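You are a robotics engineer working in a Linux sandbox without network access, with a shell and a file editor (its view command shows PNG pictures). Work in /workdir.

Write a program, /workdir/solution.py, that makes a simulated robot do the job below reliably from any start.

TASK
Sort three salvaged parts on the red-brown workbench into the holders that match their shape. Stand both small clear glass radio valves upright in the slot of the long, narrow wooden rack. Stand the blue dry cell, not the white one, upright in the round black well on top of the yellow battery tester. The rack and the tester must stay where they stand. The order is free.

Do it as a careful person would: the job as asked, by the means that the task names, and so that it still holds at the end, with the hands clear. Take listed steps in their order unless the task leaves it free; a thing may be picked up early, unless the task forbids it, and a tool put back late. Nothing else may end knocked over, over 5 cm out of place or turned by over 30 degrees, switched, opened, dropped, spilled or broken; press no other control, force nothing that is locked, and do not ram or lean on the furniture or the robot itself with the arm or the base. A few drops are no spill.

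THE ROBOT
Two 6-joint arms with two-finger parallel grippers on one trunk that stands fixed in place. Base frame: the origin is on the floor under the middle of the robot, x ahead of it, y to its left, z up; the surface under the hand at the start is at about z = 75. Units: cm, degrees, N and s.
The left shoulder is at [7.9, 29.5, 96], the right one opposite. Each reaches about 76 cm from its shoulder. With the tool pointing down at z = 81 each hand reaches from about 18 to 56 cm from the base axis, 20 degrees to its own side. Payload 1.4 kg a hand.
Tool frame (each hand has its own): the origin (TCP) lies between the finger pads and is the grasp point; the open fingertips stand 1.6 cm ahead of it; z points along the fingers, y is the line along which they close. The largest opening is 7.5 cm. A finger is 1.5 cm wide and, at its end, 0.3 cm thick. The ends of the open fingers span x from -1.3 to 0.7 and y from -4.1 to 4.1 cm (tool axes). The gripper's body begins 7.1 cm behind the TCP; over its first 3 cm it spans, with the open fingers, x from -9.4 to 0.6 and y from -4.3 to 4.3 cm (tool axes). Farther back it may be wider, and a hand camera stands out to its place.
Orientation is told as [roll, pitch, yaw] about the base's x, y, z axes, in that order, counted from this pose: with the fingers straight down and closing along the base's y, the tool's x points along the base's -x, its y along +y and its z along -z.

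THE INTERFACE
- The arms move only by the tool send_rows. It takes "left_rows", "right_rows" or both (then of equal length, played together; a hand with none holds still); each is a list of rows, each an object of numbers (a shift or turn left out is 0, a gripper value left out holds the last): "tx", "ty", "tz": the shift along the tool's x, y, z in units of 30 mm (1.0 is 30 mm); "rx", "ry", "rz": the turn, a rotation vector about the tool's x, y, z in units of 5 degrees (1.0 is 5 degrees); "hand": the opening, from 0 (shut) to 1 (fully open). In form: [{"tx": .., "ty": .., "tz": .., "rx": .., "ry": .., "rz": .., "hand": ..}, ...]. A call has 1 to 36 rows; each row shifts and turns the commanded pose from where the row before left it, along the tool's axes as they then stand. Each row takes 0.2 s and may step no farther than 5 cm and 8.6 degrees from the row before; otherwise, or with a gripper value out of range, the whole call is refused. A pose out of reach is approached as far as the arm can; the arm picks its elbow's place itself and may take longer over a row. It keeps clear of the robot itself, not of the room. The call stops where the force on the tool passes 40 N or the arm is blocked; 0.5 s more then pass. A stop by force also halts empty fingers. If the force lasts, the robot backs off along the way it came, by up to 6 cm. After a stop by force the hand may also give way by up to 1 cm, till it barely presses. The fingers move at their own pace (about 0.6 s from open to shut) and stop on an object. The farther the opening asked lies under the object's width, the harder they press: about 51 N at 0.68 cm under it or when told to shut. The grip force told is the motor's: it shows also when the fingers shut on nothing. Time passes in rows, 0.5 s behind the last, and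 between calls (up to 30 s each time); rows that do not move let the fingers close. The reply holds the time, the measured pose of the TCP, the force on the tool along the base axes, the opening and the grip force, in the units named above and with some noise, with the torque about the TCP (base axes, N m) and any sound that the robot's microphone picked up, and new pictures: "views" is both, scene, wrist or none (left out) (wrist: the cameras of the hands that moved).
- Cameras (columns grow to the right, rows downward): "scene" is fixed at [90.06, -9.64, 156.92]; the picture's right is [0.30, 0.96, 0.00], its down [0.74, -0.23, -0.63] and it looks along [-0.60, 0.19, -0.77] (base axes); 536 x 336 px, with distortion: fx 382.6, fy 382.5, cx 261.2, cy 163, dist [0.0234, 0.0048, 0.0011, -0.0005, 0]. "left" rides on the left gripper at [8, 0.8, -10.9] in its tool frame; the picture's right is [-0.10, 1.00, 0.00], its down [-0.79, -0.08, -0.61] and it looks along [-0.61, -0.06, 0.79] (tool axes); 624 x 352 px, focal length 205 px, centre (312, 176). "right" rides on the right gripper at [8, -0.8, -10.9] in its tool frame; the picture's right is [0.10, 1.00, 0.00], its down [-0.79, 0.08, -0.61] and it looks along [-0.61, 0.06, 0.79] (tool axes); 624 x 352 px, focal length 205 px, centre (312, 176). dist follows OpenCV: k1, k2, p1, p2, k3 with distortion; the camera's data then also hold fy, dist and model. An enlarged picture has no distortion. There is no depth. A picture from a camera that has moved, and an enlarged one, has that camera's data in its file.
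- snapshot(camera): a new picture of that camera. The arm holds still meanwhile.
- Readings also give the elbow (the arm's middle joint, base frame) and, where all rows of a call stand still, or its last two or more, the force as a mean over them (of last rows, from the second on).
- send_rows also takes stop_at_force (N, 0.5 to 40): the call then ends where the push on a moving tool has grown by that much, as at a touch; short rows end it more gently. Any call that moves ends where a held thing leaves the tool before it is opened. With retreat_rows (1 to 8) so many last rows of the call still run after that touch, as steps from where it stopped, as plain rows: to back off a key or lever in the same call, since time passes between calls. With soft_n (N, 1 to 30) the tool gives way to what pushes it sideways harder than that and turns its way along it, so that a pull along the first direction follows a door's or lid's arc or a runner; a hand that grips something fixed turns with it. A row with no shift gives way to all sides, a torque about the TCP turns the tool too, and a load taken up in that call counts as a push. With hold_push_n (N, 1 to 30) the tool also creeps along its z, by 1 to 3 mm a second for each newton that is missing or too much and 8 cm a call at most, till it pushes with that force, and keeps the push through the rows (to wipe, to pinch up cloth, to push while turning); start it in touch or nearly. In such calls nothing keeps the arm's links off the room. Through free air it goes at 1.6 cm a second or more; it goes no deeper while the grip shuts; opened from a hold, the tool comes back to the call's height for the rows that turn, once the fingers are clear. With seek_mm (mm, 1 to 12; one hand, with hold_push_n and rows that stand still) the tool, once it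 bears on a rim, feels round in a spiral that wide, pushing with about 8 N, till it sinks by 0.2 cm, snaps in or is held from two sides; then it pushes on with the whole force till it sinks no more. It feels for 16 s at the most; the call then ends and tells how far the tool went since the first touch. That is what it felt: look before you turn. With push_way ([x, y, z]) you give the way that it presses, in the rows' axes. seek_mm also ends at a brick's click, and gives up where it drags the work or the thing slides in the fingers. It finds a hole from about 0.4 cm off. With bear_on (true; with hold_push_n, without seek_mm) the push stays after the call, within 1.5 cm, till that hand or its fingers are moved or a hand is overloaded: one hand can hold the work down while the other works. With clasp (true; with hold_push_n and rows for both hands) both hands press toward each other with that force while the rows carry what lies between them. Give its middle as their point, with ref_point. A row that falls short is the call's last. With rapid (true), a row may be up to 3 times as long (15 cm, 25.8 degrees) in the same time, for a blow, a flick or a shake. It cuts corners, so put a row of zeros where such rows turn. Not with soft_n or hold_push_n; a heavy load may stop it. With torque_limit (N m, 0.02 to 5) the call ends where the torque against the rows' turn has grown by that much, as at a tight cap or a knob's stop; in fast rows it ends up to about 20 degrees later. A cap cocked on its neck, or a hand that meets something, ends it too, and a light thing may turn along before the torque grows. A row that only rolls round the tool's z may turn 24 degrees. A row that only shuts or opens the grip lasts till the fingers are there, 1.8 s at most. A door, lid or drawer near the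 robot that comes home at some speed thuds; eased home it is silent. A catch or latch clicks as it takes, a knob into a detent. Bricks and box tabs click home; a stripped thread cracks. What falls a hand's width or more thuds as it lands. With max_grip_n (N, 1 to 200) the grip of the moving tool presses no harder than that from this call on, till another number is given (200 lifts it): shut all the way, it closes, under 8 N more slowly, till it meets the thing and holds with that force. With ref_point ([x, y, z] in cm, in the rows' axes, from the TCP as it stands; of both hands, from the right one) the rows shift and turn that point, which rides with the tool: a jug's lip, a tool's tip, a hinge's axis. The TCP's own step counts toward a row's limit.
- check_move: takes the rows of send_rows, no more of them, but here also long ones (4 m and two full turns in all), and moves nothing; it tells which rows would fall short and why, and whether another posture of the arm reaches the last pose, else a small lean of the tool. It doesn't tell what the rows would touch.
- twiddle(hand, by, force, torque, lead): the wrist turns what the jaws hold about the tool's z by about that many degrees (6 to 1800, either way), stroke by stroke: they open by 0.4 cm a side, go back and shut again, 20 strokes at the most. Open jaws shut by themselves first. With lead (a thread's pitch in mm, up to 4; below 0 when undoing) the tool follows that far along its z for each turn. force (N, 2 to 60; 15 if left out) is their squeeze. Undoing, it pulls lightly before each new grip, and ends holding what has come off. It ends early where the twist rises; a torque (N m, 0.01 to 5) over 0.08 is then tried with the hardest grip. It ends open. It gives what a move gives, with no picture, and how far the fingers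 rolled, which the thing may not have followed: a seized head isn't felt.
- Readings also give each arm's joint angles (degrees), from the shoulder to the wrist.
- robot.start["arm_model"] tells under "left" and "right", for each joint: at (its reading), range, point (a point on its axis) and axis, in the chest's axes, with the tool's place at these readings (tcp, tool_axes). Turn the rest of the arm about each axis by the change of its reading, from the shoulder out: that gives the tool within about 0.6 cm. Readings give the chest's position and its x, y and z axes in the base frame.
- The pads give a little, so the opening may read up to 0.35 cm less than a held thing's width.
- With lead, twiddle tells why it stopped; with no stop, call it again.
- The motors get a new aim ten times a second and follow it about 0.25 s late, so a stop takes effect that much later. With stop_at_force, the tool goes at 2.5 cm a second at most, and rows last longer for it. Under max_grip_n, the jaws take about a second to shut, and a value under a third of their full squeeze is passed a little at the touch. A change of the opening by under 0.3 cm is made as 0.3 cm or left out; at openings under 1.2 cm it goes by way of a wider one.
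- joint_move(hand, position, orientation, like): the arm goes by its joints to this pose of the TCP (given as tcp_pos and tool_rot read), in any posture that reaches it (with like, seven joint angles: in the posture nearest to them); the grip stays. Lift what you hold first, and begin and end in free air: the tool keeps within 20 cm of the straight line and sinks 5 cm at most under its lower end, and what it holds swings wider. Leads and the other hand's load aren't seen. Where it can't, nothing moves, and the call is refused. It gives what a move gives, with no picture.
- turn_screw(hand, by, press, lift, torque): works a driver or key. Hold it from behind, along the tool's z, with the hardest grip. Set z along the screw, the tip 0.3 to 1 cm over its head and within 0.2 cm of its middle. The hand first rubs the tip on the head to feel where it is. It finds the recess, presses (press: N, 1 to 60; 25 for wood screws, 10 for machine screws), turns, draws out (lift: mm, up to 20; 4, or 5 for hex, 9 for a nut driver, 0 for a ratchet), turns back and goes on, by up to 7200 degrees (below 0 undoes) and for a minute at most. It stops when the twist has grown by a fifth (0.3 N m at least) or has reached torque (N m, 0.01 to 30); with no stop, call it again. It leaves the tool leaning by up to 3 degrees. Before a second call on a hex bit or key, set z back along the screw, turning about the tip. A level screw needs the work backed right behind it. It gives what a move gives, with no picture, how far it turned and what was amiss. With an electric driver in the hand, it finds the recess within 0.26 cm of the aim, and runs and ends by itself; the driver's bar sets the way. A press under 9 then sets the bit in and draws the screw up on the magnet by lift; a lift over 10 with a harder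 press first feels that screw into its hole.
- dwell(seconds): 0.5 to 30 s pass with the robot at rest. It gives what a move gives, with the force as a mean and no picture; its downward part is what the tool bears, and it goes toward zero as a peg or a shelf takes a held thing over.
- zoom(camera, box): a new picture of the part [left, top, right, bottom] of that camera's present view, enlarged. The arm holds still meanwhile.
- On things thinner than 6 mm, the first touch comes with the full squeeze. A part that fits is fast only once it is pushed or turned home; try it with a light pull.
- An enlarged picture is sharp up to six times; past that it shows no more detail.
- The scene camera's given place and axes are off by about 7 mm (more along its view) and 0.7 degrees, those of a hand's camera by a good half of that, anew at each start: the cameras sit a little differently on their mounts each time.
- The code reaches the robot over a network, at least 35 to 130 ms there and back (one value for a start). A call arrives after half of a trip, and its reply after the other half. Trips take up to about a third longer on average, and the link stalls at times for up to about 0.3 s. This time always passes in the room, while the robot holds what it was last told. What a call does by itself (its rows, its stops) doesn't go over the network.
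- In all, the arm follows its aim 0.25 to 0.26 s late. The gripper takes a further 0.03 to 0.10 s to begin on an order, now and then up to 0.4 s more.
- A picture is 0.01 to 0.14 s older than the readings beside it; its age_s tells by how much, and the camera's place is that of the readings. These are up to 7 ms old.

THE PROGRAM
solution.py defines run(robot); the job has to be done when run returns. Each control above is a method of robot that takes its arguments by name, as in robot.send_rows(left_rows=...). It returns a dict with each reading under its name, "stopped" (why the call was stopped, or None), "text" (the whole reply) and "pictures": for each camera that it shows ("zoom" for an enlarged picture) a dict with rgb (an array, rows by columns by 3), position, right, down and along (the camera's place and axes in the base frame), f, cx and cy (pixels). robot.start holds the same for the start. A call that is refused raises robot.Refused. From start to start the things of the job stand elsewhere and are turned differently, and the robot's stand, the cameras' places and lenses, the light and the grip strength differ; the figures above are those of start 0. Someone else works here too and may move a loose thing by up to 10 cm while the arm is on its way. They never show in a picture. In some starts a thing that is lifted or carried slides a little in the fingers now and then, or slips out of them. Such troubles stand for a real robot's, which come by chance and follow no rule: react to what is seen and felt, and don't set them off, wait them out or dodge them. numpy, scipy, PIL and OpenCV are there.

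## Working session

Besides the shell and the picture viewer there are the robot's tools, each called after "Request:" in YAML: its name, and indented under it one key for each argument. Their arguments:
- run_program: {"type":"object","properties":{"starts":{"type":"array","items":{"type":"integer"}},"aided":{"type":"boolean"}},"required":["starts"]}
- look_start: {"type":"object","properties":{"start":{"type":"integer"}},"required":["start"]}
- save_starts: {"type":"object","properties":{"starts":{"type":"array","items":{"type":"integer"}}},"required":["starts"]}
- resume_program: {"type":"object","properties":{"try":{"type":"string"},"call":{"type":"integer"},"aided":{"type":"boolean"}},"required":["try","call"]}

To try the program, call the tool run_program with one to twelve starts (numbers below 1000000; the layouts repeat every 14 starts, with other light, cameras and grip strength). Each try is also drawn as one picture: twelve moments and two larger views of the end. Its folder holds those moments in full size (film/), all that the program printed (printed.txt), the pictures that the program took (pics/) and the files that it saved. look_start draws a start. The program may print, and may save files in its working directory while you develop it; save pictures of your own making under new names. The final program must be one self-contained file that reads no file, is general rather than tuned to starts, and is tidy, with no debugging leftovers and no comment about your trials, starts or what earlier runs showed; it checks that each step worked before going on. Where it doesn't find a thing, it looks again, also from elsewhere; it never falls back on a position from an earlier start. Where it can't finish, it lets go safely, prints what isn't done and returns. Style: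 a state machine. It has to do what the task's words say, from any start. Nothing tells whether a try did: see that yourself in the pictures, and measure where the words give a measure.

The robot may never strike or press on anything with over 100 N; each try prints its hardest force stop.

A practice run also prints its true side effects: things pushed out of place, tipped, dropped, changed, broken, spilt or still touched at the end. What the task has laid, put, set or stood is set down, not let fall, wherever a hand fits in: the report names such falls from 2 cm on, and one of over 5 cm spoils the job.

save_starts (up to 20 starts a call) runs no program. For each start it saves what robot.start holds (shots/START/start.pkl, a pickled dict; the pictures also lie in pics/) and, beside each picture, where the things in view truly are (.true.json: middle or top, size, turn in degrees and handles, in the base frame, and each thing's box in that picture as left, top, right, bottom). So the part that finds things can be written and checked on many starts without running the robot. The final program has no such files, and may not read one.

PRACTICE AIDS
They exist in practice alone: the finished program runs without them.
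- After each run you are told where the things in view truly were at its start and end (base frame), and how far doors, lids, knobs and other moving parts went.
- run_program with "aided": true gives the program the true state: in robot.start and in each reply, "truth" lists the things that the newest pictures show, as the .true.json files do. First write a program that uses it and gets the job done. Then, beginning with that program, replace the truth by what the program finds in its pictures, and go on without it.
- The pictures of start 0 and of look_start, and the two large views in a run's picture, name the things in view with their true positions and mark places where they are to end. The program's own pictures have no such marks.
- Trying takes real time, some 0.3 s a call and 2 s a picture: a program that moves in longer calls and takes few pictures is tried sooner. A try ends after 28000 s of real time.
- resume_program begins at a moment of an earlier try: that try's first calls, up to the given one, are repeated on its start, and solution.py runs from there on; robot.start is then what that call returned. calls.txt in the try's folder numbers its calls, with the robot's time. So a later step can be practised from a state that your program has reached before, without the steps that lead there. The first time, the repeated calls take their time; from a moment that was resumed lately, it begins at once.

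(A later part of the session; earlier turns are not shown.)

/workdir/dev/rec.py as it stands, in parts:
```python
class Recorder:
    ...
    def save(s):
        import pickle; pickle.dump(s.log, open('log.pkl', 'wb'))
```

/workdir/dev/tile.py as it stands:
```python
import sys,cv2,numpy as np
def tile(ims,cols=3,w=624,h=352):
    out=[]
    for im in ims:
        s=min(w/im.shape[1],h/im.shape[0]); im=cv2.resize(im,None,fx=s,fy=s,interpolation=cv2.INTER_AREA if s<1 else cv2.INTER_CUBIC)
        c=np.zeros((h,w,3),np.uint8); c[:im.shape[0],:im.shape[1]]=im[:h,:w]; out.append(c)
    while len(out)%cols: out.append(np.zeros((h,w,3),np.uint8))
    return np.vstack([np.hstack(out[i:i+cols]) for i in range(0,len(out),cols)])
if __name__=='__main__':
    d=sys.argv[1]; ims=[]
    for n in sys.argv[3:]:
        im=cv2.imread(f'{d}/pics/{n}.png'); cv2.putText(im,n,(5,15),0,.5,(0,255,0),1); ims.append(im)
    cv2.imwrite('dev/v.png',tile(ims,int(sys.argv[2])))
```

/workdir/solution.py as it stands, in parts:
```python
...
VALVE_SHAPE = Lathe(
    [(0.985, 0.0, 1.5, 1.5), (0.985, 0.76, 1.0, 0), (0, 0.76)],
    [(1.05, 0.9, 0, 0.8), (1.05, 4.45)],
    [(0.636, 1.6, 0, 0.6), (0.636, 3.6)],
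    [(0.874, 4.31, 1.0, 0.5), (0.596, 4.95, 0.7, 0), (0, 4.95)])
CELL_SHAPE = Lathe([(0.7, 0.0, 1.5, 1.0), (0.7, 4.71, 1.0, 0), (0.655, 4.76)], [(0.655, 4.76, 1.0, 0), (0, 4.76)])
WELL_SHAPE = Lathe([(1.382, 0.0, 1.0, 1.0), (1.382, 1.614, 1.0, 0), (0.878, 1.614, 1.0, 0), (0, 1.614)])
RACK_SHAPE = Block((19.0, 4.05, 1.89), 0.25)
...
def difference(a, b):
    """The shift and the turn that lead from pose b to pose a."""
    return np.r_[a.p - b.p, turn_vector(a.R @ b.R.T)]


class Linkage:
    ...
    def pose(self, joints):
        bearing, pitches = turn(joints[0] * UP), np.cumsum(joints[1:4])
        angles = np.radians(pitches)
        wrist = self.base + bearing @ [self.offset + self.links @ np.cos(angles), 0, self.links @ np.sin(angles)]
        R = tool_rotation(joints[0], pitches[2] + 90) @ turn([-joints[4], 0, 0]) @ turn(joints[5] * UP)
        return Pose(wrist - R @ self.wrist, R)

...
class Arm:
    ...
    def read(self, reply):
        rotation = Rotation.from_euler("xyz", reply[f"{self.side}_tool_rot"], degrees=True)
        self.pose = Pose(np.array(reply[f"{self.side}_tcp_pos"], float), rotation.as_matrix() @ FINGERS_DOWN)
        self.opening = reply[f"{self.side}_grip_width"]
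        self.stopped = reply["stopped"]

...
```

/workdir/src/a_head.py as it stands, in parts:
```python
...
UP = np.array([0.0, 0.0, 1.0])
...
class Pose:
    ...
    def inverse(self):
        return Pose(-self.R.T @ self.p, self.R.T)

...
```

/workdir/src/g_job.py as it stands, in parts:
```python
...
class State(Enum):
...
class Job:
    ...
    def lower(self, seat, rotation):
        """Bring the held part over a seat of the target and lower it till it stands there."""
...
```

```bash
cd /workdir; cat src/g_job.py; cat dev/rec.py dev/lib.py
```

```text
# ---------------------------------------------------------------- the state machine

GRIP_FORCE = 15
GATE = 0.35  # the height over the rim at which a part is centred
MOST_SETBACKS = 10


class State(Enum):
    SURVEY = auto()
    SEARCH = auto()
    PLAN = auto()
    APPROACH = auto()
    GRASP = auto()
    CARRY = auto()
    INSERT = auto()
    PUT_BACK = auto()
    RELEASE = auto()
    FINISH = auto()
    END = auto()


class Job:
    """Each state is the method of its name, and returns the state that follows."""

    def __init__(self, robot):
        self.arms = [Arm(robot, side) for side in ("left", "right")]
        self.scene = Camera(robot, "scene")
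        places = grid(np.arange(14, 84, BLOCK), span(64, BLOCK), [BENCH_Z])
        self.places = places[np.min([norm((places - arm.linkage.base)[:, :2]) for arm in self.arms], 0) < 76]
        self.holders, self.loose, self.placed, self.clutter = [], [], [], []
        self.bare = np.zeros((0, 3))
        self.failed, self.setbacks = [], 0
        self.plan_now = Plan(np.inf)
        self.seen = self.held = self.target = None

    def run(self):
        state = State.SURVEY
        while state is not State.END:
            state = getattr(self, state.name.lower())()

    # ---- finding things

    def missing(self, kind):
        return WANTED[kind] - sum(thing.kind is kind for thing in self.holders + self.loose + self.placed)

    def take_stock(self, camera, loose):
        """Add what a camera shows of the things that are still missing."""
        view = camera.overview(self.places)
        for kind in WANTED:
            if self.missing(kind) > 0:
                group = self.loose if kind in HOLDER_OF else self.holders
                found = recognise(kind, camera, view, self.places, self.missing(kind), self.placed + self.loose, loose)
                group += found
        return view

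    def survey(self):
        for arm in self.arms:
            arm.park()
        if self.setbacks > MOST_SETBACKS or len(self.placed) == 3:
            return State.FINISH
        self.loose = []
        view = self.take_stock(self.scene, loose=False)
        if not self.clutter:
            self.clutter = recognise(WHITE_CELL, self.scene, view, self.places, 1, self.loose)
            ring = [is_bench(*view.colours(place + drum(3.5, 0, 0))).mean() for place in self.places]
            self.bare = self.places[(np.array(ring) > 0.9) & view.inside(view.project(self.places), 40)]
        return State.SEARCH if any(self.missing(kind) > 0 for kind in WANTED) else State.PLAN

    def search(self):
        """Look over the bench with the hand cameras."""
        for arm, bearing in product(self.arms, (-25, 15, -60)):
            if any(self.missing(kind) > 0 for kind in WANTED):
                for other in self.arms:
                    if other is not arm:
                        other.park()
                yaw = bearing * arm.sign
                arm.travel(Pose(arm.linkage.base + turn(yaw * UP) @ [35, 0, 1], tool_rotation(yaw, 22)),
                           opening=FULL_OPENING, step=2.0, rest=10)
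                self.take_stock(arm, loose=True)
        return State.PLAN

    def plan(self):
        planner = Planner(self.arms, self.holders + self.loose + self.placed + self.clutter, self.failed)
        plan = cheapest(planner.direct(part) for part in self.loose)
        if plan.cost > 14:
            plan = cheapest([plan] + [planner.relay(part, self.bare) for part in self.loose])
        self.plan_now = plan
        return State.APPROACH if plan.cost < np.inf else State.FINISH

    def setback(self, pose=None):
        """Count a step that failed, and shun its pose from now on."""
        self.setbacks += 1
        if pose is not None:
            self.failed.append((self.plan_now.arm.side, pose))
        return State.SURVEY

    # ---- taking a part

    def sight(self, kind, pose, reach, hide=(), **leeway):
        """Look for a thing with the working hand's camera; None if it is not there."""
        view = self.plan_now.arm.look(pose(kind.hull(reach)))
        for points in hide:
            view.hide(points)
        turns = grid([0], [0], [-4, 0, 4]) if kind.length and reach > 2 else [(0, 0, 0)]
        match = view.seek(kind.shape, pose, reach, turns, **leeway)
        return match.pose if match.score > kind.least_score and kind.looks_right(view, match.pose) else None

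    def approach(self):
        plan = self.plan_now
        arm, kind = plan.arm, plan.part.kind
        for other in self.arms:
            if other is not arm:
                other.park()
        if not arm.travel(lookout(plan.pick, plan.part.pose.p, CRUISE_Z), opening=2 * kind.radius + SPARE_OPENING, rest=8):
            return self.setback(plan.pick)
        arm.calibrate()
        self.seen = self.sight(kind, plan.part.pose, 4.0)
        return State.GRASP if self.seen else self.setback()

    def grasp(self):
        plan = self.plan_now
        arm, kind = plan.arm, plan.part.kind
        over = Pose(self.seen([0, 0, kind.height + 2.6]), plan.pick.R)
        if not arm.travel(Pose(np.r_[over.p[:2], max(arm.pose.p[2], over.p[2])], over.R), over, rest=8):
            return self.setback(plan.pick)
        for attempt in range(9):
            self.seen = self.sight(kind, self.seen, 1.0 if attempt else 2.0)
            if not self.seen:
                return self.setback()
            offset = self.seen([0, 0, kind.grip_height]) - arm.pose.p
            aside, along = offset @ arm.pose.R[:, 1], offset @ self.seen.axis
            if abs(aside) < 0.13 and abs(along) < 0.22 and norm(offset) < 0.35:
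                break
            across = offset - along * self.seen.axis
            descent = max(along, -2.2) if norm(across) < 0.7 else max(along, 0)
            if not arm.nudge(arm.pose.p, across + descent * self.seen.axis, plan.pick.R):
                return self.setback(plan.pick)
        if norm(offset) > 0.6:
            return self.setback(plan.pick)
        self.held = arm.pose.inverse() @ self.seen
        self.held.p[1] -= self.held([0, 0, kind.grip_height])[1]
        arm.grip(0, max_grip_n=GRIP_FORCE)
        if not self.holding():
            arm.grip(2 * kind.radius + SPARE_OPENING)
            return self.setback(plan.pick)
        return State.CARRY

    # ---- carrying it and setting it down

    def holding(self):
        return abs(self.plan_now.arm.opening - 2 * self.plan_now.part.kind.radius + 0.1) < 0.45

    def watch_part(self, sunk=0.0):
        """Renew the part's pose in the hand; `sunk` is how much of its foot a holder hides."""
        arm, kind = self.plan_now.arm, self.plan_now.part.kind
        view = arm.look((arm.pose @ self.held)(kind.hull(1.0)))
        pose = arm.pose @ self.held
        if sunk > 0:
            view.hide(pose(drum(kind.radius + 0.25, -0.3, sunk)))
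        match = view.fit(kind.shape, pose, 0.08, 0.7, 0.12)
        if sunk <= 0:
            tilts = np.outer(span(12, 6) if match.score > 0.5 else span(36, 6), arm.pose.R[:, 1])
            fresh = view.seek(kind.shape, pose, 0.8 if match.score > 0.5 else 1.8, tilts, shift_sd=1.0)
            match = fresh if fresh.score > match.score + 0.04 else match
        if match.score > 0.8 * kind.least_score:
            self.held = arm.pose.inverse() @ match.pose

    def blind_spots(self):
        """What the part and the fingers hide from the hand camera."""
        arm = self.plan_now.arm
        finger = np.array([(0.9, -0.1, 1.8), (0.9, 0.5, 1.8), (0.9, 2.2, -6.5), (-3, -0.1, -2), (-7, -0.1, -6.5)])
        fingers = [arm.pose((finger + [0, arm.opening / 2, 0]) * [1, side, 1]) for side in (-1, 1)]
        return fingers + [(arm.pose @ self.held)(self.plan_now.part.kind.hull(0.12))]

    def watch_holder(self):
        holder = self.target
        if holder.kind.shape:
            view = self.plan_now.arm.look(holder.pose(holder.kind.hull(1.0)))
            for points in self.blind_spots():
                view.hide(points)
            match = view.fit(holder.kind.shape, holder.pose, 0.4, 1.0, 3 * holder.kind.shape.grain)
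            fresh = view.seek(holder.kind.shape, holder.pose, 1.0, shift_sd=1.0, tilt_sd=2.0)
            match = fresh if fresh.score > match.score + 0.04 else match
            holder.pose = match.pose
            return match.score > 0.8 * holder.kind.least_score
        return True

    def upright(self, foot, rotation):
        """The tool pose near `rotation` at which the held part stands upright at `foot`."""
        lean = np.cross(rotation @ self.held.axis, self.target.pose.axis)
        rotation = turn(unit(lean) * max(np.degrees(np.arcsin(norm(lean))) - 1.5, 0)) @ rotation
        return Pose(foot - rotation @ self.held.p, rotation)

    def carry(self):
        plan = self.plan_now
        arm, kind = plan.arm, plan.part.kind
        route = np.linspace(plan.pick.p, plan.place.p, 20)
        tops = [top for thing in self.placed for x, y, _, top in thing.posts() if norm(route[:, :2] - (x, y)).min() < 16]
        height = max(tops + [BENCH_Z + VALVE.height]) + 2.8 + kind.grip_height + max(self.seen.p[2] - BENCH_Z, 0)
        arrived = arm.nudge(arm.pose.p, UP, plan.pick.R) and arm.rise(height)
        if self.holding():
            self.watch_part()
            height += max(-(arm.pose.R @ self.held.p)[2] - kind.grip_height, 0)
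            arrived = arm.travel(lookout(plan.place, plan.holder.pose(plan.seat), height), rest=8)
        if not self.holding():
            return self.setback()
        self.watch_part()
        self.target = Thing(plan.holder.kind, plan.holder.pose)
        if plan.holder.kind.shape:
            self.target.pose = self.sight(plan.holder.kind, plan.holder.pose, 4.0, self.blind_spots())
        if not (arrived and self.target.pose):
            return State.PUT_BACK
        return State.INSERT

    def insert(self):
        plan = self.plan_now
        return State.RELEASE if self.lower(plan.seat, plan.place.R) else (
            State.PUT_BACK if self.holding() else self.setback())

    def put_back(self):
        """Stand the part where it was taken from."""
        plan = self.plan_now
        self.setback(plan.place)
        plan.arm.rise(CRUISE_Z + 1)
        self.target = Thing(SPOT, Pose(self.seen.p))
        self.lower(np.zeros(3), plan.pick.R)
        return State.RELEASE

    def lower(self, seat, rotation):
        """Bring the held part over a seat of the target and lower it till it stands there."""
        arm, holder = self.plan_now.arm, self.target
        rim, depth = holder.kind.height, holder.kind.height - holder.kind.floor
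        free = np.array([1.0 if holder.kind.length else 0.0, 0.0])
        start = self.upright(holder.pose(np.r_[seat[:2], rim + 2.5]), rotation)
        if not arm.travel(Pose(np.r_[start.p[:2], max(arm.pose.p[2], start.p[2])], start.R), start, rest=8):
            return False
        bias, height, drop, pressed, misses = np.zeros(3), None, 0.0, 0.0, 0
        for _ in range(60):
            if not self.holding():
                return False
            self.watch_part(0.0 if height is None or not depth else drop - height + 0.05)
            if not self.watch_holder() and (height is None or height > -0.5):
                return False
            foot = (arm.pose @ self.held).p + bias
            local = holder.pose.inverse()(foot) - np.r_[seat[:2], rim]
            miss = local[:2] - np.clip(local[:2], -free, free)
            if height is not None:
                pressed = max(pressed + drop - (height - local[2]) - 0.08, 0) if drop > 0 else 0.0
            height = local[2]
            if pressed > 0.55 or (depth and height < -depth - 0.25):
                arm.send([arm.pose.shifted(0.8 * pressed * UP)] * 2)
                if height < -0.55 * depth or not depth:
                    return True
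                misses += 1
                if misses > 6:
                    return False
                sight = unit(foot - (arm.pose @ arm.true_mount).p)
                bias += sight * np.clip(height, -0.3, 0.3) / max(-sight @ holder.pose.axis, 0.4)
                miss, drop, pressed = np.zeros(2), -0.6, 0.0
            elif not depth:
                drop = 0.45
            elif height > GATE + 0.25:
                drop = min(height - GATE, 1.0)
            elif height > -0.2 and norm(miss) > holder.kind.tolerance:
                drop = min(height - GATE + 0.15, 0.0)
            else:
                drop = 0.55 if height > -depth + 0.5 else 0.35
            arm.nudge(foot, holder.pose.R @ np.r_[-miss, -drop], self.upright(foot, start.R).R)
        return False

    def release(self):
        plan = self.plan_now
        arm, kind, holder = plan.arm, plan.part.kind, self.target
        standing = arm.pose @ self.held
        arm.grip(2 * kind.radius + 1.2)
        arm.nudge(arm.pose.p, 1.2 * holder.pose.axis, arm.pose.R)
        arm.travel(arm.pose.shifted(3 * UP))
        if holder.kind is not SPOT:
            view = arm.look(standing(kind.hull(1.5)))
            view.hide(standing(drum(kind.radius + 0.3, -0.4, holder.kind.height - holder.kind.floor)))
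            match = view.seek(kind.shape, standing, 1.0, shift_sd=0.5, tilt_sd=5.0)
            if match.score > 0.85 * kind.least_score and match.pose.axis @ holder.pose.axis > 0.95:
                self.placed.append(Thing(kind, Pose(plan.holder.pose(holder.pose.inverse()(standing.p)))))
            else:
                self.setback(plan.place)
        return State.SURVEY

    def finish(self):
        for arm in self.arms:
            arm.park()
        for kind, holder in HOLDER_OF.items():
            left = WANTED[kind] - sum(thing.kind is kind for thing in self.placed)
            if left:
                print(f"Not done: {left} x {kind.name} is not in the {holder.name}.")
        return State.END


def run(robot):
    Job(robot).run()


class Recorder:
    Refused = None
    def __init__(s, robot):
        s.r = robot; s.start = robot.start; s.log = [('start', {}, robot.start)]; s.Refused = robot.Refused; s.tag = ''
    def __getattr__(s, n):
        def call(**k):
            r = getattr(s.r, n)(**k); s.log.append((s.tag or n, k, {a: b for a, b in r.items() if a != 'text' or r.get('stopped')})); return r
        return call
    def save(s):
        import pickle; pickle.dump(s.log, open('log.pkl', 'wb'))
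import sys,pickle,glob,re,os,time
sys.path.insert(0,'/workdir/dev')
src=''.join(open(f).read() for f in sorted(glob.glob('/workdir/src/*.py')))
exec(compile(src,'core','exec'))
from tile import tile
np.set_printoptions(precision=2,suppress=True,linewidth=200)
OLD=sorted(glob.glob('/workdir/runs/003_*')+glob.glob('/workdir/runs/006_*'))
def load(run): return pickle.load(open(run+'/log.pkl','rb'))
def foot(t):
    return np.array(t['centre'])-[0,0,(t['foot_top_z'][1]-t['foot_top_z'][0])/2]
def draw(view,items,k=1,text='',crop=None):
    im=cv2.resize(view.rgb[:,:,::-1].astype(np.uint8),None,fx=k,fy=k,interpolation=cv2.INTER_CUBIC)
    for j,(shape,pose) in enumerate(items):
        for u in view.trace(shape,pose,.12 if isinstance(shape,Lathe) else .4)[1]:
            cv2.circle(im,tuple(int(a) for a in ((u+.5)*k-.5)*8),8 if k>1 else 5,[(0,255,0),(255,0,255),(255,255,0),(255,255,255)][j%4],-1,cv2.LINE_AA,3)
    if crop is not None:
        u=view.project(crop[0])*k; w,h=crop[1:]; im=cv2.getRectSubPix(im,(w,h),tuple(float(a) for a in u))
    cv2.putText(im,text,(3,13),0,.45,(0,0,0),3);cv2.putText(im,text,(3,13),0,.45,(255,255,255),1); return im
def save(ims,cols,name='v'): cv2.imwrite(f'/workdir/dev/{name}.png',tile(ims,cols,ims[0].shape[1],ims[0].shape[0]))
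def reading(L,i):
    while 'left_tcp_pos' not in L[i][2]: i-=1
    return L[i][2]
def toolR(rpy): return Rotation.from_euler('xyz',rpy,degrees=True).as_matrix()@np.diag([-1.,1,-1])
def things(L,name,key='centre'):
    for tag,k,r in L:
        c=[t for t in r.get('truth',[]) if t['name']==name and key in t]
        if c: return c
```

```bash
cd /workdir; cat > dev/dbg.py <<'EOF'


# ======== debugging tail
import pickle, traceback, time as _time
np.set_printoptions(precision=2, suppress=True, linewidth=200)
TR = []; FITS = []; RB = [None]
def T(*a):
    r = RB[0]; t = next((x[2]['time'] for x in r.log[::-1] if 'time' in x[2]), 0)
    TR.append(f"[{len(r.log)-1:3d} {t:5.0f}] " + " ".join(f"{x:.2f}" if isinstance(x, (float, np.floating)) else str(x) for x in a))
def _wrap(cls, name, after=None, before=None):
    f = getattr(cls, name)
    def g(s, *a, **k):
        if before: before(s, *a, **k)
        r = f(s, *a, **k)
        if after: after(s, r, *a, **k)
        return r
    setattr(cls, name, g)
STATES = []
for _st in State:
    if _st is not State.END:
        def _b(s, _n=_st.name): RB[0].tag = _n; STATES.append(_n); T('==', _n)
        _wrap(Job, _st.name.lower(), before=_b)
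def _tilt(R, ref=UP): return float(np.degrees(np.arccos(np.clip(R[:, 2] @ ref, -1, 1))))
def _sname(shape): return {id(VALVE_SHAPE): 'valve', id(CELL_SHAPE): 'cell', id(WELL_SHAPE): 'well', id(RACK_SHAPE): 'rack'}.get(id(shape), 'fingers')
_depth = [0]
def _pre(s, *a, **k): _depth[0] += 1
def _rec(kind):
    def after(s, r, shape, pose, *a, **k):
        if kind == 'seek': _depth[0] -= 1
        if _depth[0] == 0 and s.size[0] < 700:
            FITS.append((len(RB[0].log) - 1, kind, _sname(shape), r.score, r.pose.p, r.pose.R, s.camera.p, s.camera.R, pose.p, pose.R, np.packbits(s.hidden)))
            T('      ', kind, _sname(shape), r.score, r.pose.p, 'd', r.pose.p - pose.p, 'tilt', _tilt(r.pose.R))
    return after
_wrap(View, 'seek', _rec('seek'), _pre); _wrap(View, 'fit', _rec('fit'))
def _plan(s, r):
    p = s.plan_now
    T('  things', [(t.kind.name, t.pose.p.round(1).tolist()) for t in s.holders + s.loose + s.placed + s.clutter])
    if p.arm: T('  plan', p.cost, p.arm.side, p.part.kind.name, p.part.pose.p, '->', p.holder.kind.name, p.holder.pose(p.seat), 'lean', _tilt(-p.pick.R))
_wrap(Job, 'plan', _plan)
_wrap(Arm, 'travel', lambda s, r, *g, **k: T('   travel', s.side, r, g[-1].p, 'err', s.pose.p - g[-1].p))
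_p0 = [None]
def _nb(s, *a): _p0[0] = s.pose
_wrap(Arm, 'nudge', lambda s, r, point, shift, R: T('   nudge', r, shift, 'got', s.pose(_p0[0].inverse()(point)) - point, 'F', np.array(RB[0].log[-1][2][s.side + '_force'])), _nb)
_wrap(Arm, 'grip', lambda s, r, *a, **k: T('   grip', a, s.opening))
_wrap(Arm, 'calibrate', lambda s, r: T('   calib', s.calibrated, difference(s.true_mount, s.mount)))
def _held(s, r, *a): T('    held', s.held.p, 'sunk', a, 'open', s.plan_now.arm.opening)
_wrap(Job, 'watch_part', _held)
_run = run
def run(robot):
    RB[0] = r = Recorder(robot); t0 = _time.process_time()
    try: _run(r)
    except Exception:
        TR.append(traceback.format_exc()); print(traceback.format_exc()[-400:])
    T('end cpu', _time.process_time() - t0)
    print(' '.join(n[:3] for n in STATES if n not in ('PLAN',)), len(r.log), 'calls')
    open('trace.txt', 'w').write('\n'.join(TR) + '\n'); pickle.dump(FITS, open('fits.pkl', 'wb')); r.save()
EOF
cat > dev/build.sh <<'EOF'
#!/bin/sh
cd /workdir
if [ "$1" = clean ]; then cat src/*.py > solution.py; else cat src/*.py dev/rec.py dev/dbg.py > solution.py; fi
python3 -c "exec(compile(open('solution.py').read(),'s','exec'),{'__name__':'__main__'})" && wc -l solution.py
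EOF
chmod +x dev/build.sh; sed -i '/^from functools import cached_property$/d' src/a_head.py; dev/build.sh; df -h /workdir | tail -1
```

```text
1178 solution.py
/dev/vda        252G  2.4G   79G   3% /
```

Request:
run_program:
  starts: [0]
  aided: true

```text
start 0: the program ran to its end; ended at 228 s after 214 calls; force stops 0; side effects: none; picture: runs/011_start0/film.png
truly, at the start (base frame, cm): preamp valve middle [59.3, 22.8, 77.7], turned -111.0 degrees; valve rack top [57.3, 2.1, 75.5], turned 45.0 degrees; output valve middle [47.5, 20.8, 77.7], turned -166.0 degrees; dry cell middle [28.0, 2.5, 77.4], turned -133.0 degrees; battery tester well top [50.0, -16.8, 78.0], turned -135.0 degrees; battery tester test button middle [47.5, -19.2, 78.3], slid to -0.0 (shut 0.0, open 0.2); battery tester middle [50.9, -19.8, 77.3], turned -135.0 degrees; watch head middle [33.2, -32.0, 75.9], turned -124.0 degrees; dry cell middle [43.8, -29.7, 77.4], turned -15.0 degrees; cherry bench middle drawer middle [40.1, -8.3, 64.2], slid to 0.0 (shut 0.0, open 32.0); watch head middle [27.6, -37.6, 75.9], turned -135.0 degrees; valve rack middle [57.3, 2.1, 75.9], turned 45.0 degrees; watch bracelet middle [36.0, -40.7, 75.8], turned -47.0 degrees; watch head middle [21.9, -43.3, 75.9], turned -124.0 degrees; watch tray middle [27.2, -44.2, 75.6], turned -135.0 degrees; fuzz circuit board clamped in its holder middle [65.1, -5.7, 76.6], turned -135.0 degrees
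truly, at the end (base frame, cm): preamp valve middle [61.0, 5.3, 78.2], turned -128.0 degrees; valve rack top [57.3, 2.1, 75.5], turned 45.0 degrees; output valve middle [55.3, -0.3, 78.2], turned 178.0 degrees; dry cell middle [50.2, -16.7, 80.4], turned -174.0 degrees; battery tester well top [50.0, -16.8, 78.0], turned -135.0 degrees; watch head middle [27.6, -37.6, 75.9], turned -135.0 degrees; watch head middle [33.2, -32.0, 75.9], turned -124.0 degrees; watch head middle [21.9, -43.3, 75.9], turned -124.0 degrees; watch tray middle [27.2, -44.2, 75.6], turned -135.0 degrees; watch bracelet middle [36.0, -40.7, 75.8], turned -47.0 degrees; watch bracelet middle [26.8, -49.9, 75.8], turned -47.0 degrees; dry cell middle [43.8, -29.7, 77.4], turned -15.0 degrees; watch head middle [16.3, -48.9, 75.9], turned -145.0 degrees; cross screwdriver middle [44.5, -48.8, 76.5], turned 50.0 degrees; battery tester test button middle [47.5, -19.2, 78.3], slid to -0.0 (shut 0.0, open 0.2); ultrasonic cleaner start button middle [51.1, -53.9, 78.2], slid to -0.0 (shut 0.0, open 0.2)
truly, parts that move: battery tester test button slides from 0 (shut) to 2 (open) mm: -0 at the start, -0 to -0 on the way, -0 at the end; cherry bench middle drawer slides from 0 (shut) to 320 (open) mm: 0 at the start, 0 to 0 on the way, 0 at the end; ultrasonic cleaner start button slides from 0 (shut) to 2 (open) mm: -0 at the start, -0 to -0 on the way, -0 at the end
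SUR APP GRA CAR INS REL SUR APP GRA CAR INS REL SUR APP GRA CAR INS REL SUR FIN 215 calls
```

View /workdir/runs/011_start0/film.png

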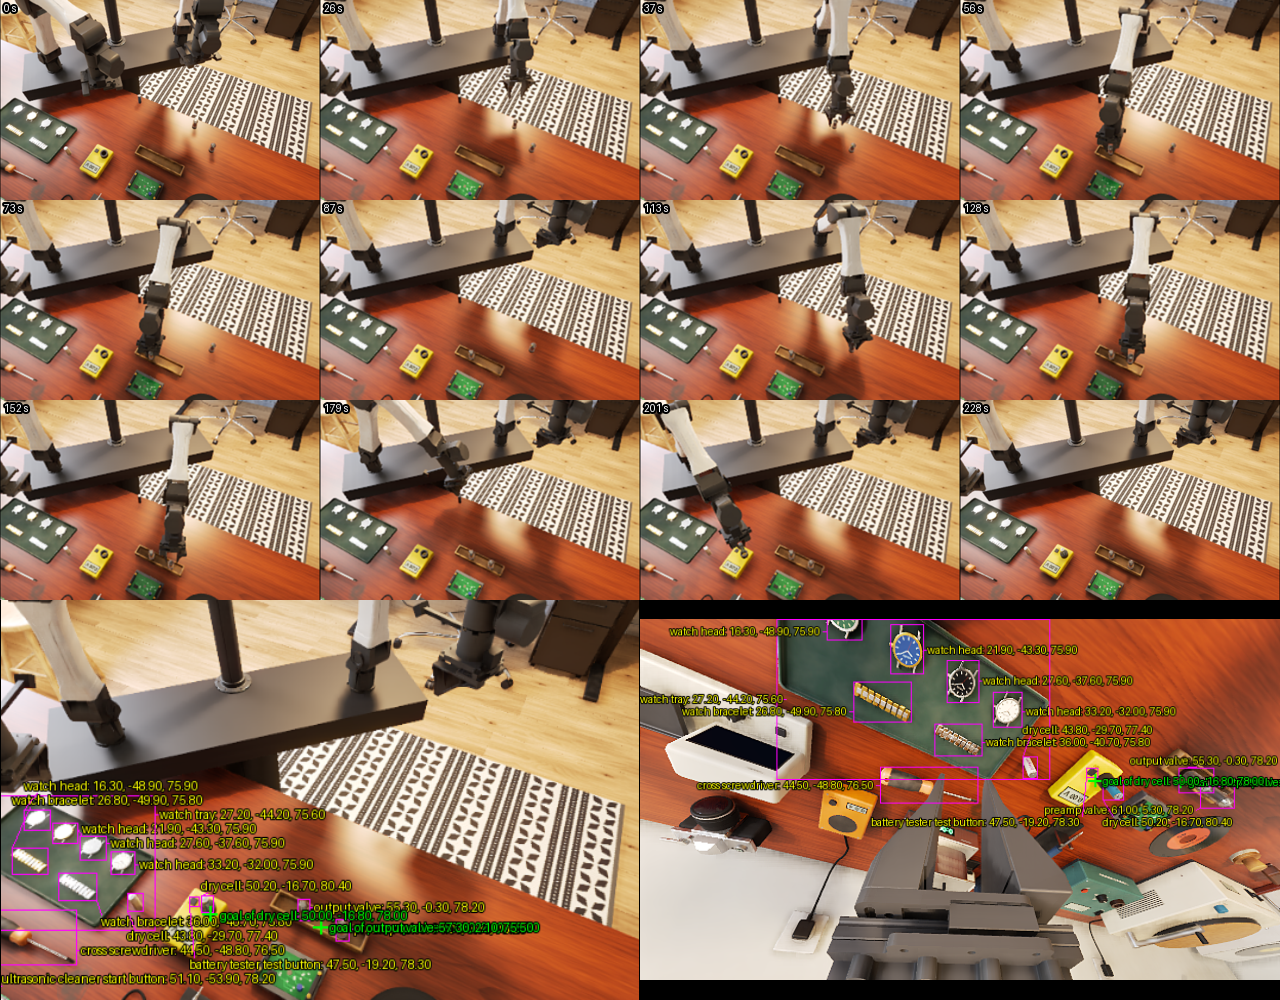

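```bash
cd /workdir; ls runs/011_start0; du -sh runs/011_start0; grep -v '^\[[ 0-9]*\]        \(fit\|seek\)' runs/011_start0/trace.txt | grep -v held | cut -c1-190 | head -150
```

```text
calls.txt
film
film.png
fits.pkl
log.pkl
pics
printed.txt
solution.py
trace.txt
127M	runs/011_start0
[  0     0] == SURVEY
[  1     3]    travel left True [ 28.  38. 100.] err [-0.02 -0.03  0.04]
[  2     7]    travel right True [ 28. -38. 100.] err [-0.08  0.01 -0.04]
[ 16     7] == PLAN
[ 16     7]   things [('rack', [56.6, 2.0, 75.0]), ("tester's well", [49.5, -16.9, 78.0]), ('valve', [46.5, 20.6, 75.0]), ('valve', [58.3, 22.6, 75.0]), ('blue cell', [27.1, 2.2, 75.0]), ('w
[ 16     7]   plan 5.84 left valve [46.55 20.57 75.  ] -> rack [54.5  -0.16 75.5 ] lean 40.00
[ 16     7] == APPROACH
[ 18    27]    travel left True [40.53 21.97 88.  ] err [0.14 0.17 0.25]
[ 19    27]    calib True [ 0.1   0.02 -0.14  0.03  0.   -0.04]
[ 20    27] == GRASP
[ 21    32]    travel left True [47.9  20.27 83.84] err [ 0.08 -0.2   0.27]
[ 23    34]    nudge True [-0.24  0.46 -2.2 ] got [-0.33  0.39 -2.33] F [ 0.1 -0.6  2. ]
[ 25    36]    nudge True [ 0.1   0.24 -2.19] got [-0.26  0.51 -2.47] F [-2.3  0.   1.5]
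[ 27    38]    nudge True [ 0.17 -0.34 -0.33] got [ 0.17 -0.31 -0.25] F [-1.   0.   2.4]
[ 29    41]    grip (0,) 2.02
[ 29    41] == CARRY
[ 30    42]    nudge True [0. 0. 1.] got [0.14 0.02 1.13] F [ 4.3 -0.2 -1.7]
[ 31    44]    travel left True [47.9  20.57 87.51] err [-0.23  0.01 -0.27]
[ 33    50]    travel left True [50.22  2.5  87.55] err [0.23 0.28 1.02]
[ 35    50] == INSERT
[ 36    56]    travel left True [55.33 -1.19 83.97] err [ 0.   -0.11  0.42]
[ 39    58]    nudge True [-0.13  0.19 -1.01] got [-0.14  0.27 -1.01] F [-0.1 -0.2  0.8]
[ 42    60]    nudge True [ 0.01  0.04 -1.  ] got [-0.09  0.06 -1.03] F [ 0.1 -0.6  2.2]
[ 45    62]    nudge True [ 0.03  0.02 -0.93] got [-0.12  0.12 -1.24] F [-4.1  2.7  1.2]
[ 48    63]    nudge True [ 0.07 -0.05 -0.55] got [ 0.13 -0.08 -0.26] F [0.2 0.  1.8]
[ 51    65]    nudge True [-0.13  0.13  0.31] got [-0.25  0.15 -0.03] F [-4.5  3.3 -0.5]
[ 54    67]    nudge True [ 0.03 -0.01 -0.55] got [-0.06  0.07 -0.48] F [-4.   3.2  1.1]
[ 57    68]    nudge True [ 0.04 -0.02 -0.55] got [ 0.02  0.05 -0.61] F [-4.8  2.8  0.7]
[ 60    70]    nudge True [ 0.    0.01 -0.35] got [-0.    0.03 -0.07] F [-5.7  3.9  2.3]
[ 63    71]    nudge True [-0.03  0.05 -0.35] got [ 0.01 -0.04 -0.08] F [-5.1  2.6  2.3]
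[ 66    73]    nudge True [-0.09  0.11 -0.35] got [-0.01  0.03 -0.08] F [-4.6  2.   3.3]
[ 69    74] == RELEASE
[ 70    75]    grip (3.3,) 3.30
[ 71    77]    nudge True [-0.05  0.    1.2 ] got [-0.25  0.16  0.2 ] F [ 4.1 -1.3 -3. ]
[ 72    79]    travel left True [55.25 -1.07 83.24] err [-0.15  0.14 -0.3 ]
[ 73    79] == SURVEY
[ 74    81]    travel left True [55.13 -0.98 90.  ] err [0.03 0.08 0.01]
[ 75    87]    travel left True [ 28.  38. 100.] err [ 0.15 -0.23  0.25]
[ 85    87] == PLAN
[ 85    87]   things [('rack', [56.6, 2.0, 75.0]), ("tester's well", [49.5, -16.9, 78.0]), ('valve', [58.3, 22.6, 75.0]), ('blue cell', [27.0, 2.2, 75.0]), ('valve', [54.5, -0.3, 75.5]), ('w
[ 85    87]   plan 6.15 left valve [58.3 22.6 75. ] -> rack [59.75  5.2  75.5 ] lean 44.00
[ 85    87] == APPROACH
[ 87    98]    travel left True [50.67 23.68 88.  ] err [-0.09  0.37  0.71]
[ 87    98]    calib True [ 0.1   0.02 -0.14  0.03  0.   -0.04]
[ 88    98] == GRASP
[ 89   105]    travel left True [59.75 22.36 83.91] err [ 0.09 -0.1   0.38]
[ 91   106]    nudge True [-0.49  0.3  -2.21] got [-0.61  0.25 -2.26] F [0.4 0.1 1.3]
[ 93   108]    nudge True [ 0.06  0.01 -2.2 ] got [-0.02 -0.03 -2.27] F [-1.   0.7  1.5]
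[ 95   110]    nudge True [-0.03 -0.03 -0.65] got [-0.08  0.   -0.66] F [1.3 0.6 1.7]
[ 97   113]    grip (0,) 2.02
[ 97   113] == CARRY
[ 98   114]    nudge True [0. 0. 1.] got [-0.09  0.04  0.73] F [ 4.6 -0.4 -2.2]
[ 99   116]    travel left True [59.29 22.6  88.19] err [-0.22  0.03 -0.28]
[101   121]    travel left True [53.14  8.25 88.19] err [0.13 0.13 0.27]
[103   121] == INSERT
[104   128]    travel left True [60.74  4.38 83.97] err [ 0.25 -0.21  1.61]
[107   130]    nudge True [-0.45  0.55 -1.02] got [-0.55  0.56 -1.09] F [0.4 0.  1.4]
[110   131]    nudge True [ 0.03  0.03 -1.  ] got [-0.1   0.12 -1.01] F [-1.1  0.5  0.1]
[113   133]    nudge True [ 0.08 -0.02 -1.  ] got [-0.15  0.12 -1.35] F [-4.6  2.2  1.2]
[116   135]    nudge True [ 0.16 -0.11 -0.91] got [-0.12 -0.   -1.09] F [-3.9  2.7  0.9]
[119   136]    nudge True [ 0.13 -0.14  0.01] got [ 0.45 -0.21  0.18] F [0.9 0.1 1.6]
[122   138]    nudge True [-0.25  0.27 -0.01] got [-0.43  0.31 -0.34] F [-2.8  1.4  0.8]
[125   140]    nudge True [ 0.06 -0.03 -0.55] got [ 0.   -0.01 -0.37] F [-3.2  0.8  0.9]
[128   141]    nudge True [ 0.01  0.03 -0.55] got [ 0.02  0.05 -0.55] F [ 1.2 -0.3  1.5]
[131   143]    nudge True [-0.04  0.08 -0.55] got [-0.19  0.14 -0.6 ] F [-0.2  0.2  1.9]
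[134   144]    nudge True [ 0.01  0.01 -0.35] got [ 0.07 -0.03 -0.08] F [-0.1  0.8  2.1]
[137   146]    nudge True [-0.1   0.13 -0.35] got [-0.    0.02 -0.08] F [ 4.  -1.8  4. ]
[140   147] == RELEASE
[141   148]    grip (3.3,) 3.30
[142   150]    nudge True [-0.06 -0.01  1.2 ] got [-0.35  0.2  -0.08] F [ 4.5 -1.3 -2.2]
[143   152]    travel left True [60.44  4.9  82.67] err [-0.17  0.11 -0.14]
[144   152] == SURVEY
[145   154]    travel left True [60.35  4.97 90.  ] err [-0.03  0.04 -0.03]
[146   160]    travel left True [ 28.  38. 100.] err [ 0.01 -0.16  0.23]
[155   160] == PLAN
[155   160]   things [('rack', [56.6, 2.0, 75.0]), ("tester's well", [49.5, -16.9, 78.0]), ('blue cell', [27.1, 2.2, 75.0]), ('valve', [54.5, -0.3, 75.5]), ('valve', [60.1, 5.4, 75.6]), ('wh
[155   160]   plan 7.28 right blue cell [27.05  2.22 75.  ] -> tester's well [ 49.45 -16.89  78.  ] lean 30.00
[155   160] == APPROACH
[157   173]    travel right True [25.36 -0.37 88.  ] err [-0.28 -0.29  0.08]
[158   173]    calib True [-0.31 -0.24  0.82 -0.03  0.   -0.1 ]
[159   173] == GRASP
[160   178]    travel right True [27.47  3.02 83.31] err [0.28 0.54 0.51]
[162   179]    nudge True [-0.14 -0.79 -0.04] got [-0.18 -0.73  0.01] F [ 1.8  3.7 -0.8]
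[164   181]    nudge True [ 0.09  0.01 -2.2 ] got [-0.06 -0.23 -2.36] F [-0.2  0.8  0.9]
[166   183]    nudge True [ 0.13  0.34 -1.87] got [ 0.1   0.37 -1.77] F [-0.7 -0.7  1.3]
[168   186]    grip (0,) 1.34
[168   186] == CARRY
[169   188]    nudge True [0. 0. 1.] got [0.1  0.05 1.07] F [ 0.3  1.6 -1.8]
[170   190]    travel right True [27.82  2.99 88.3 ] err [-0.17 -0.34 -0.25]
[172   197]    travel right True [ 48.63 -17.14  88.34] err [-0.11  0.36  0.76]
[174   197] == INSERT
[175   201]    travel right True [ 49.97 -16.8   86.16] err [0.19 0.07 0.51]
[178   202]    nudge True [-0.22 -0.16 -1.01] got [-0.26 -0.1  -1.08] F [0.5 1.  1.2]
[181   204]    nudge True [ 0.02  0.01 -1.  ] got [-0.03 -0.01 -0.87] F [-0.2 -0.2  1.7]
[184   206]    nudge True [ 0.04  0.04 -0.45] got [ 0.12  0.09 -0.4 ] F [1. 1. 1.]
[187   207]    nudge True [-0.11 -0.03 -0.  ] got [-0.13 -0.02 -0.12] F [0.  0.4 1.2]
[190   209]    nudge True [-0.    0.01 -0.55] got [-0.07 -0.04 -0.5 ] F [-0.3 -0.7  1.6]
[193   210]    nudge True [ 0.08  0.05 -0.55] got [ 0.06  0.01 -0.5 ] F [0.7 0.3 1. ]
[196   212]    nudge True [-0.03  0.02 -0.55] got [-0.03  0.03 -0.51] F [0.7 0.2 2.6]
[199   213]    nudge True [-0.06 -0.01 -0.35] got [-0.05 -0.03  0.  ] F [-1.7  0.1  4. ]
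[202   215]    nudge True [-0.08 -0.02 -0.35] got [ 0.01  0.01 -0.  ] F [-1.4 -0.7  6.2]
[205   216]    nudge True [-0.17 -0.08 -0.36] got [-0.01 -0.02 -0.01] F [-2.9 -0.5  6.2]
[208   217] == RELEASE
[209   219]    grip (2.5999999999999996,) 2.62
[210   220]    nudge True [-0.03 -0.    1.2 ] got [-0.57 -0.15 -0.02] F [ 1.6  0.2 -2.3]
[211   223]    travel right True [ 49.47 -16.96  85.36] err [-0.08 -0.02  0.04]
[212   223] == SURVEY
[213   224]    travel right True [ 49.42 -16.96  90.  ] err [-0.11 -0.05  0.07]
[214   228]    travel right True [ 28. -38. 100.] err [ 0.05  0.09 -0.08]
[214   228] == FINISH
[214   228] end cpu 19.26
```

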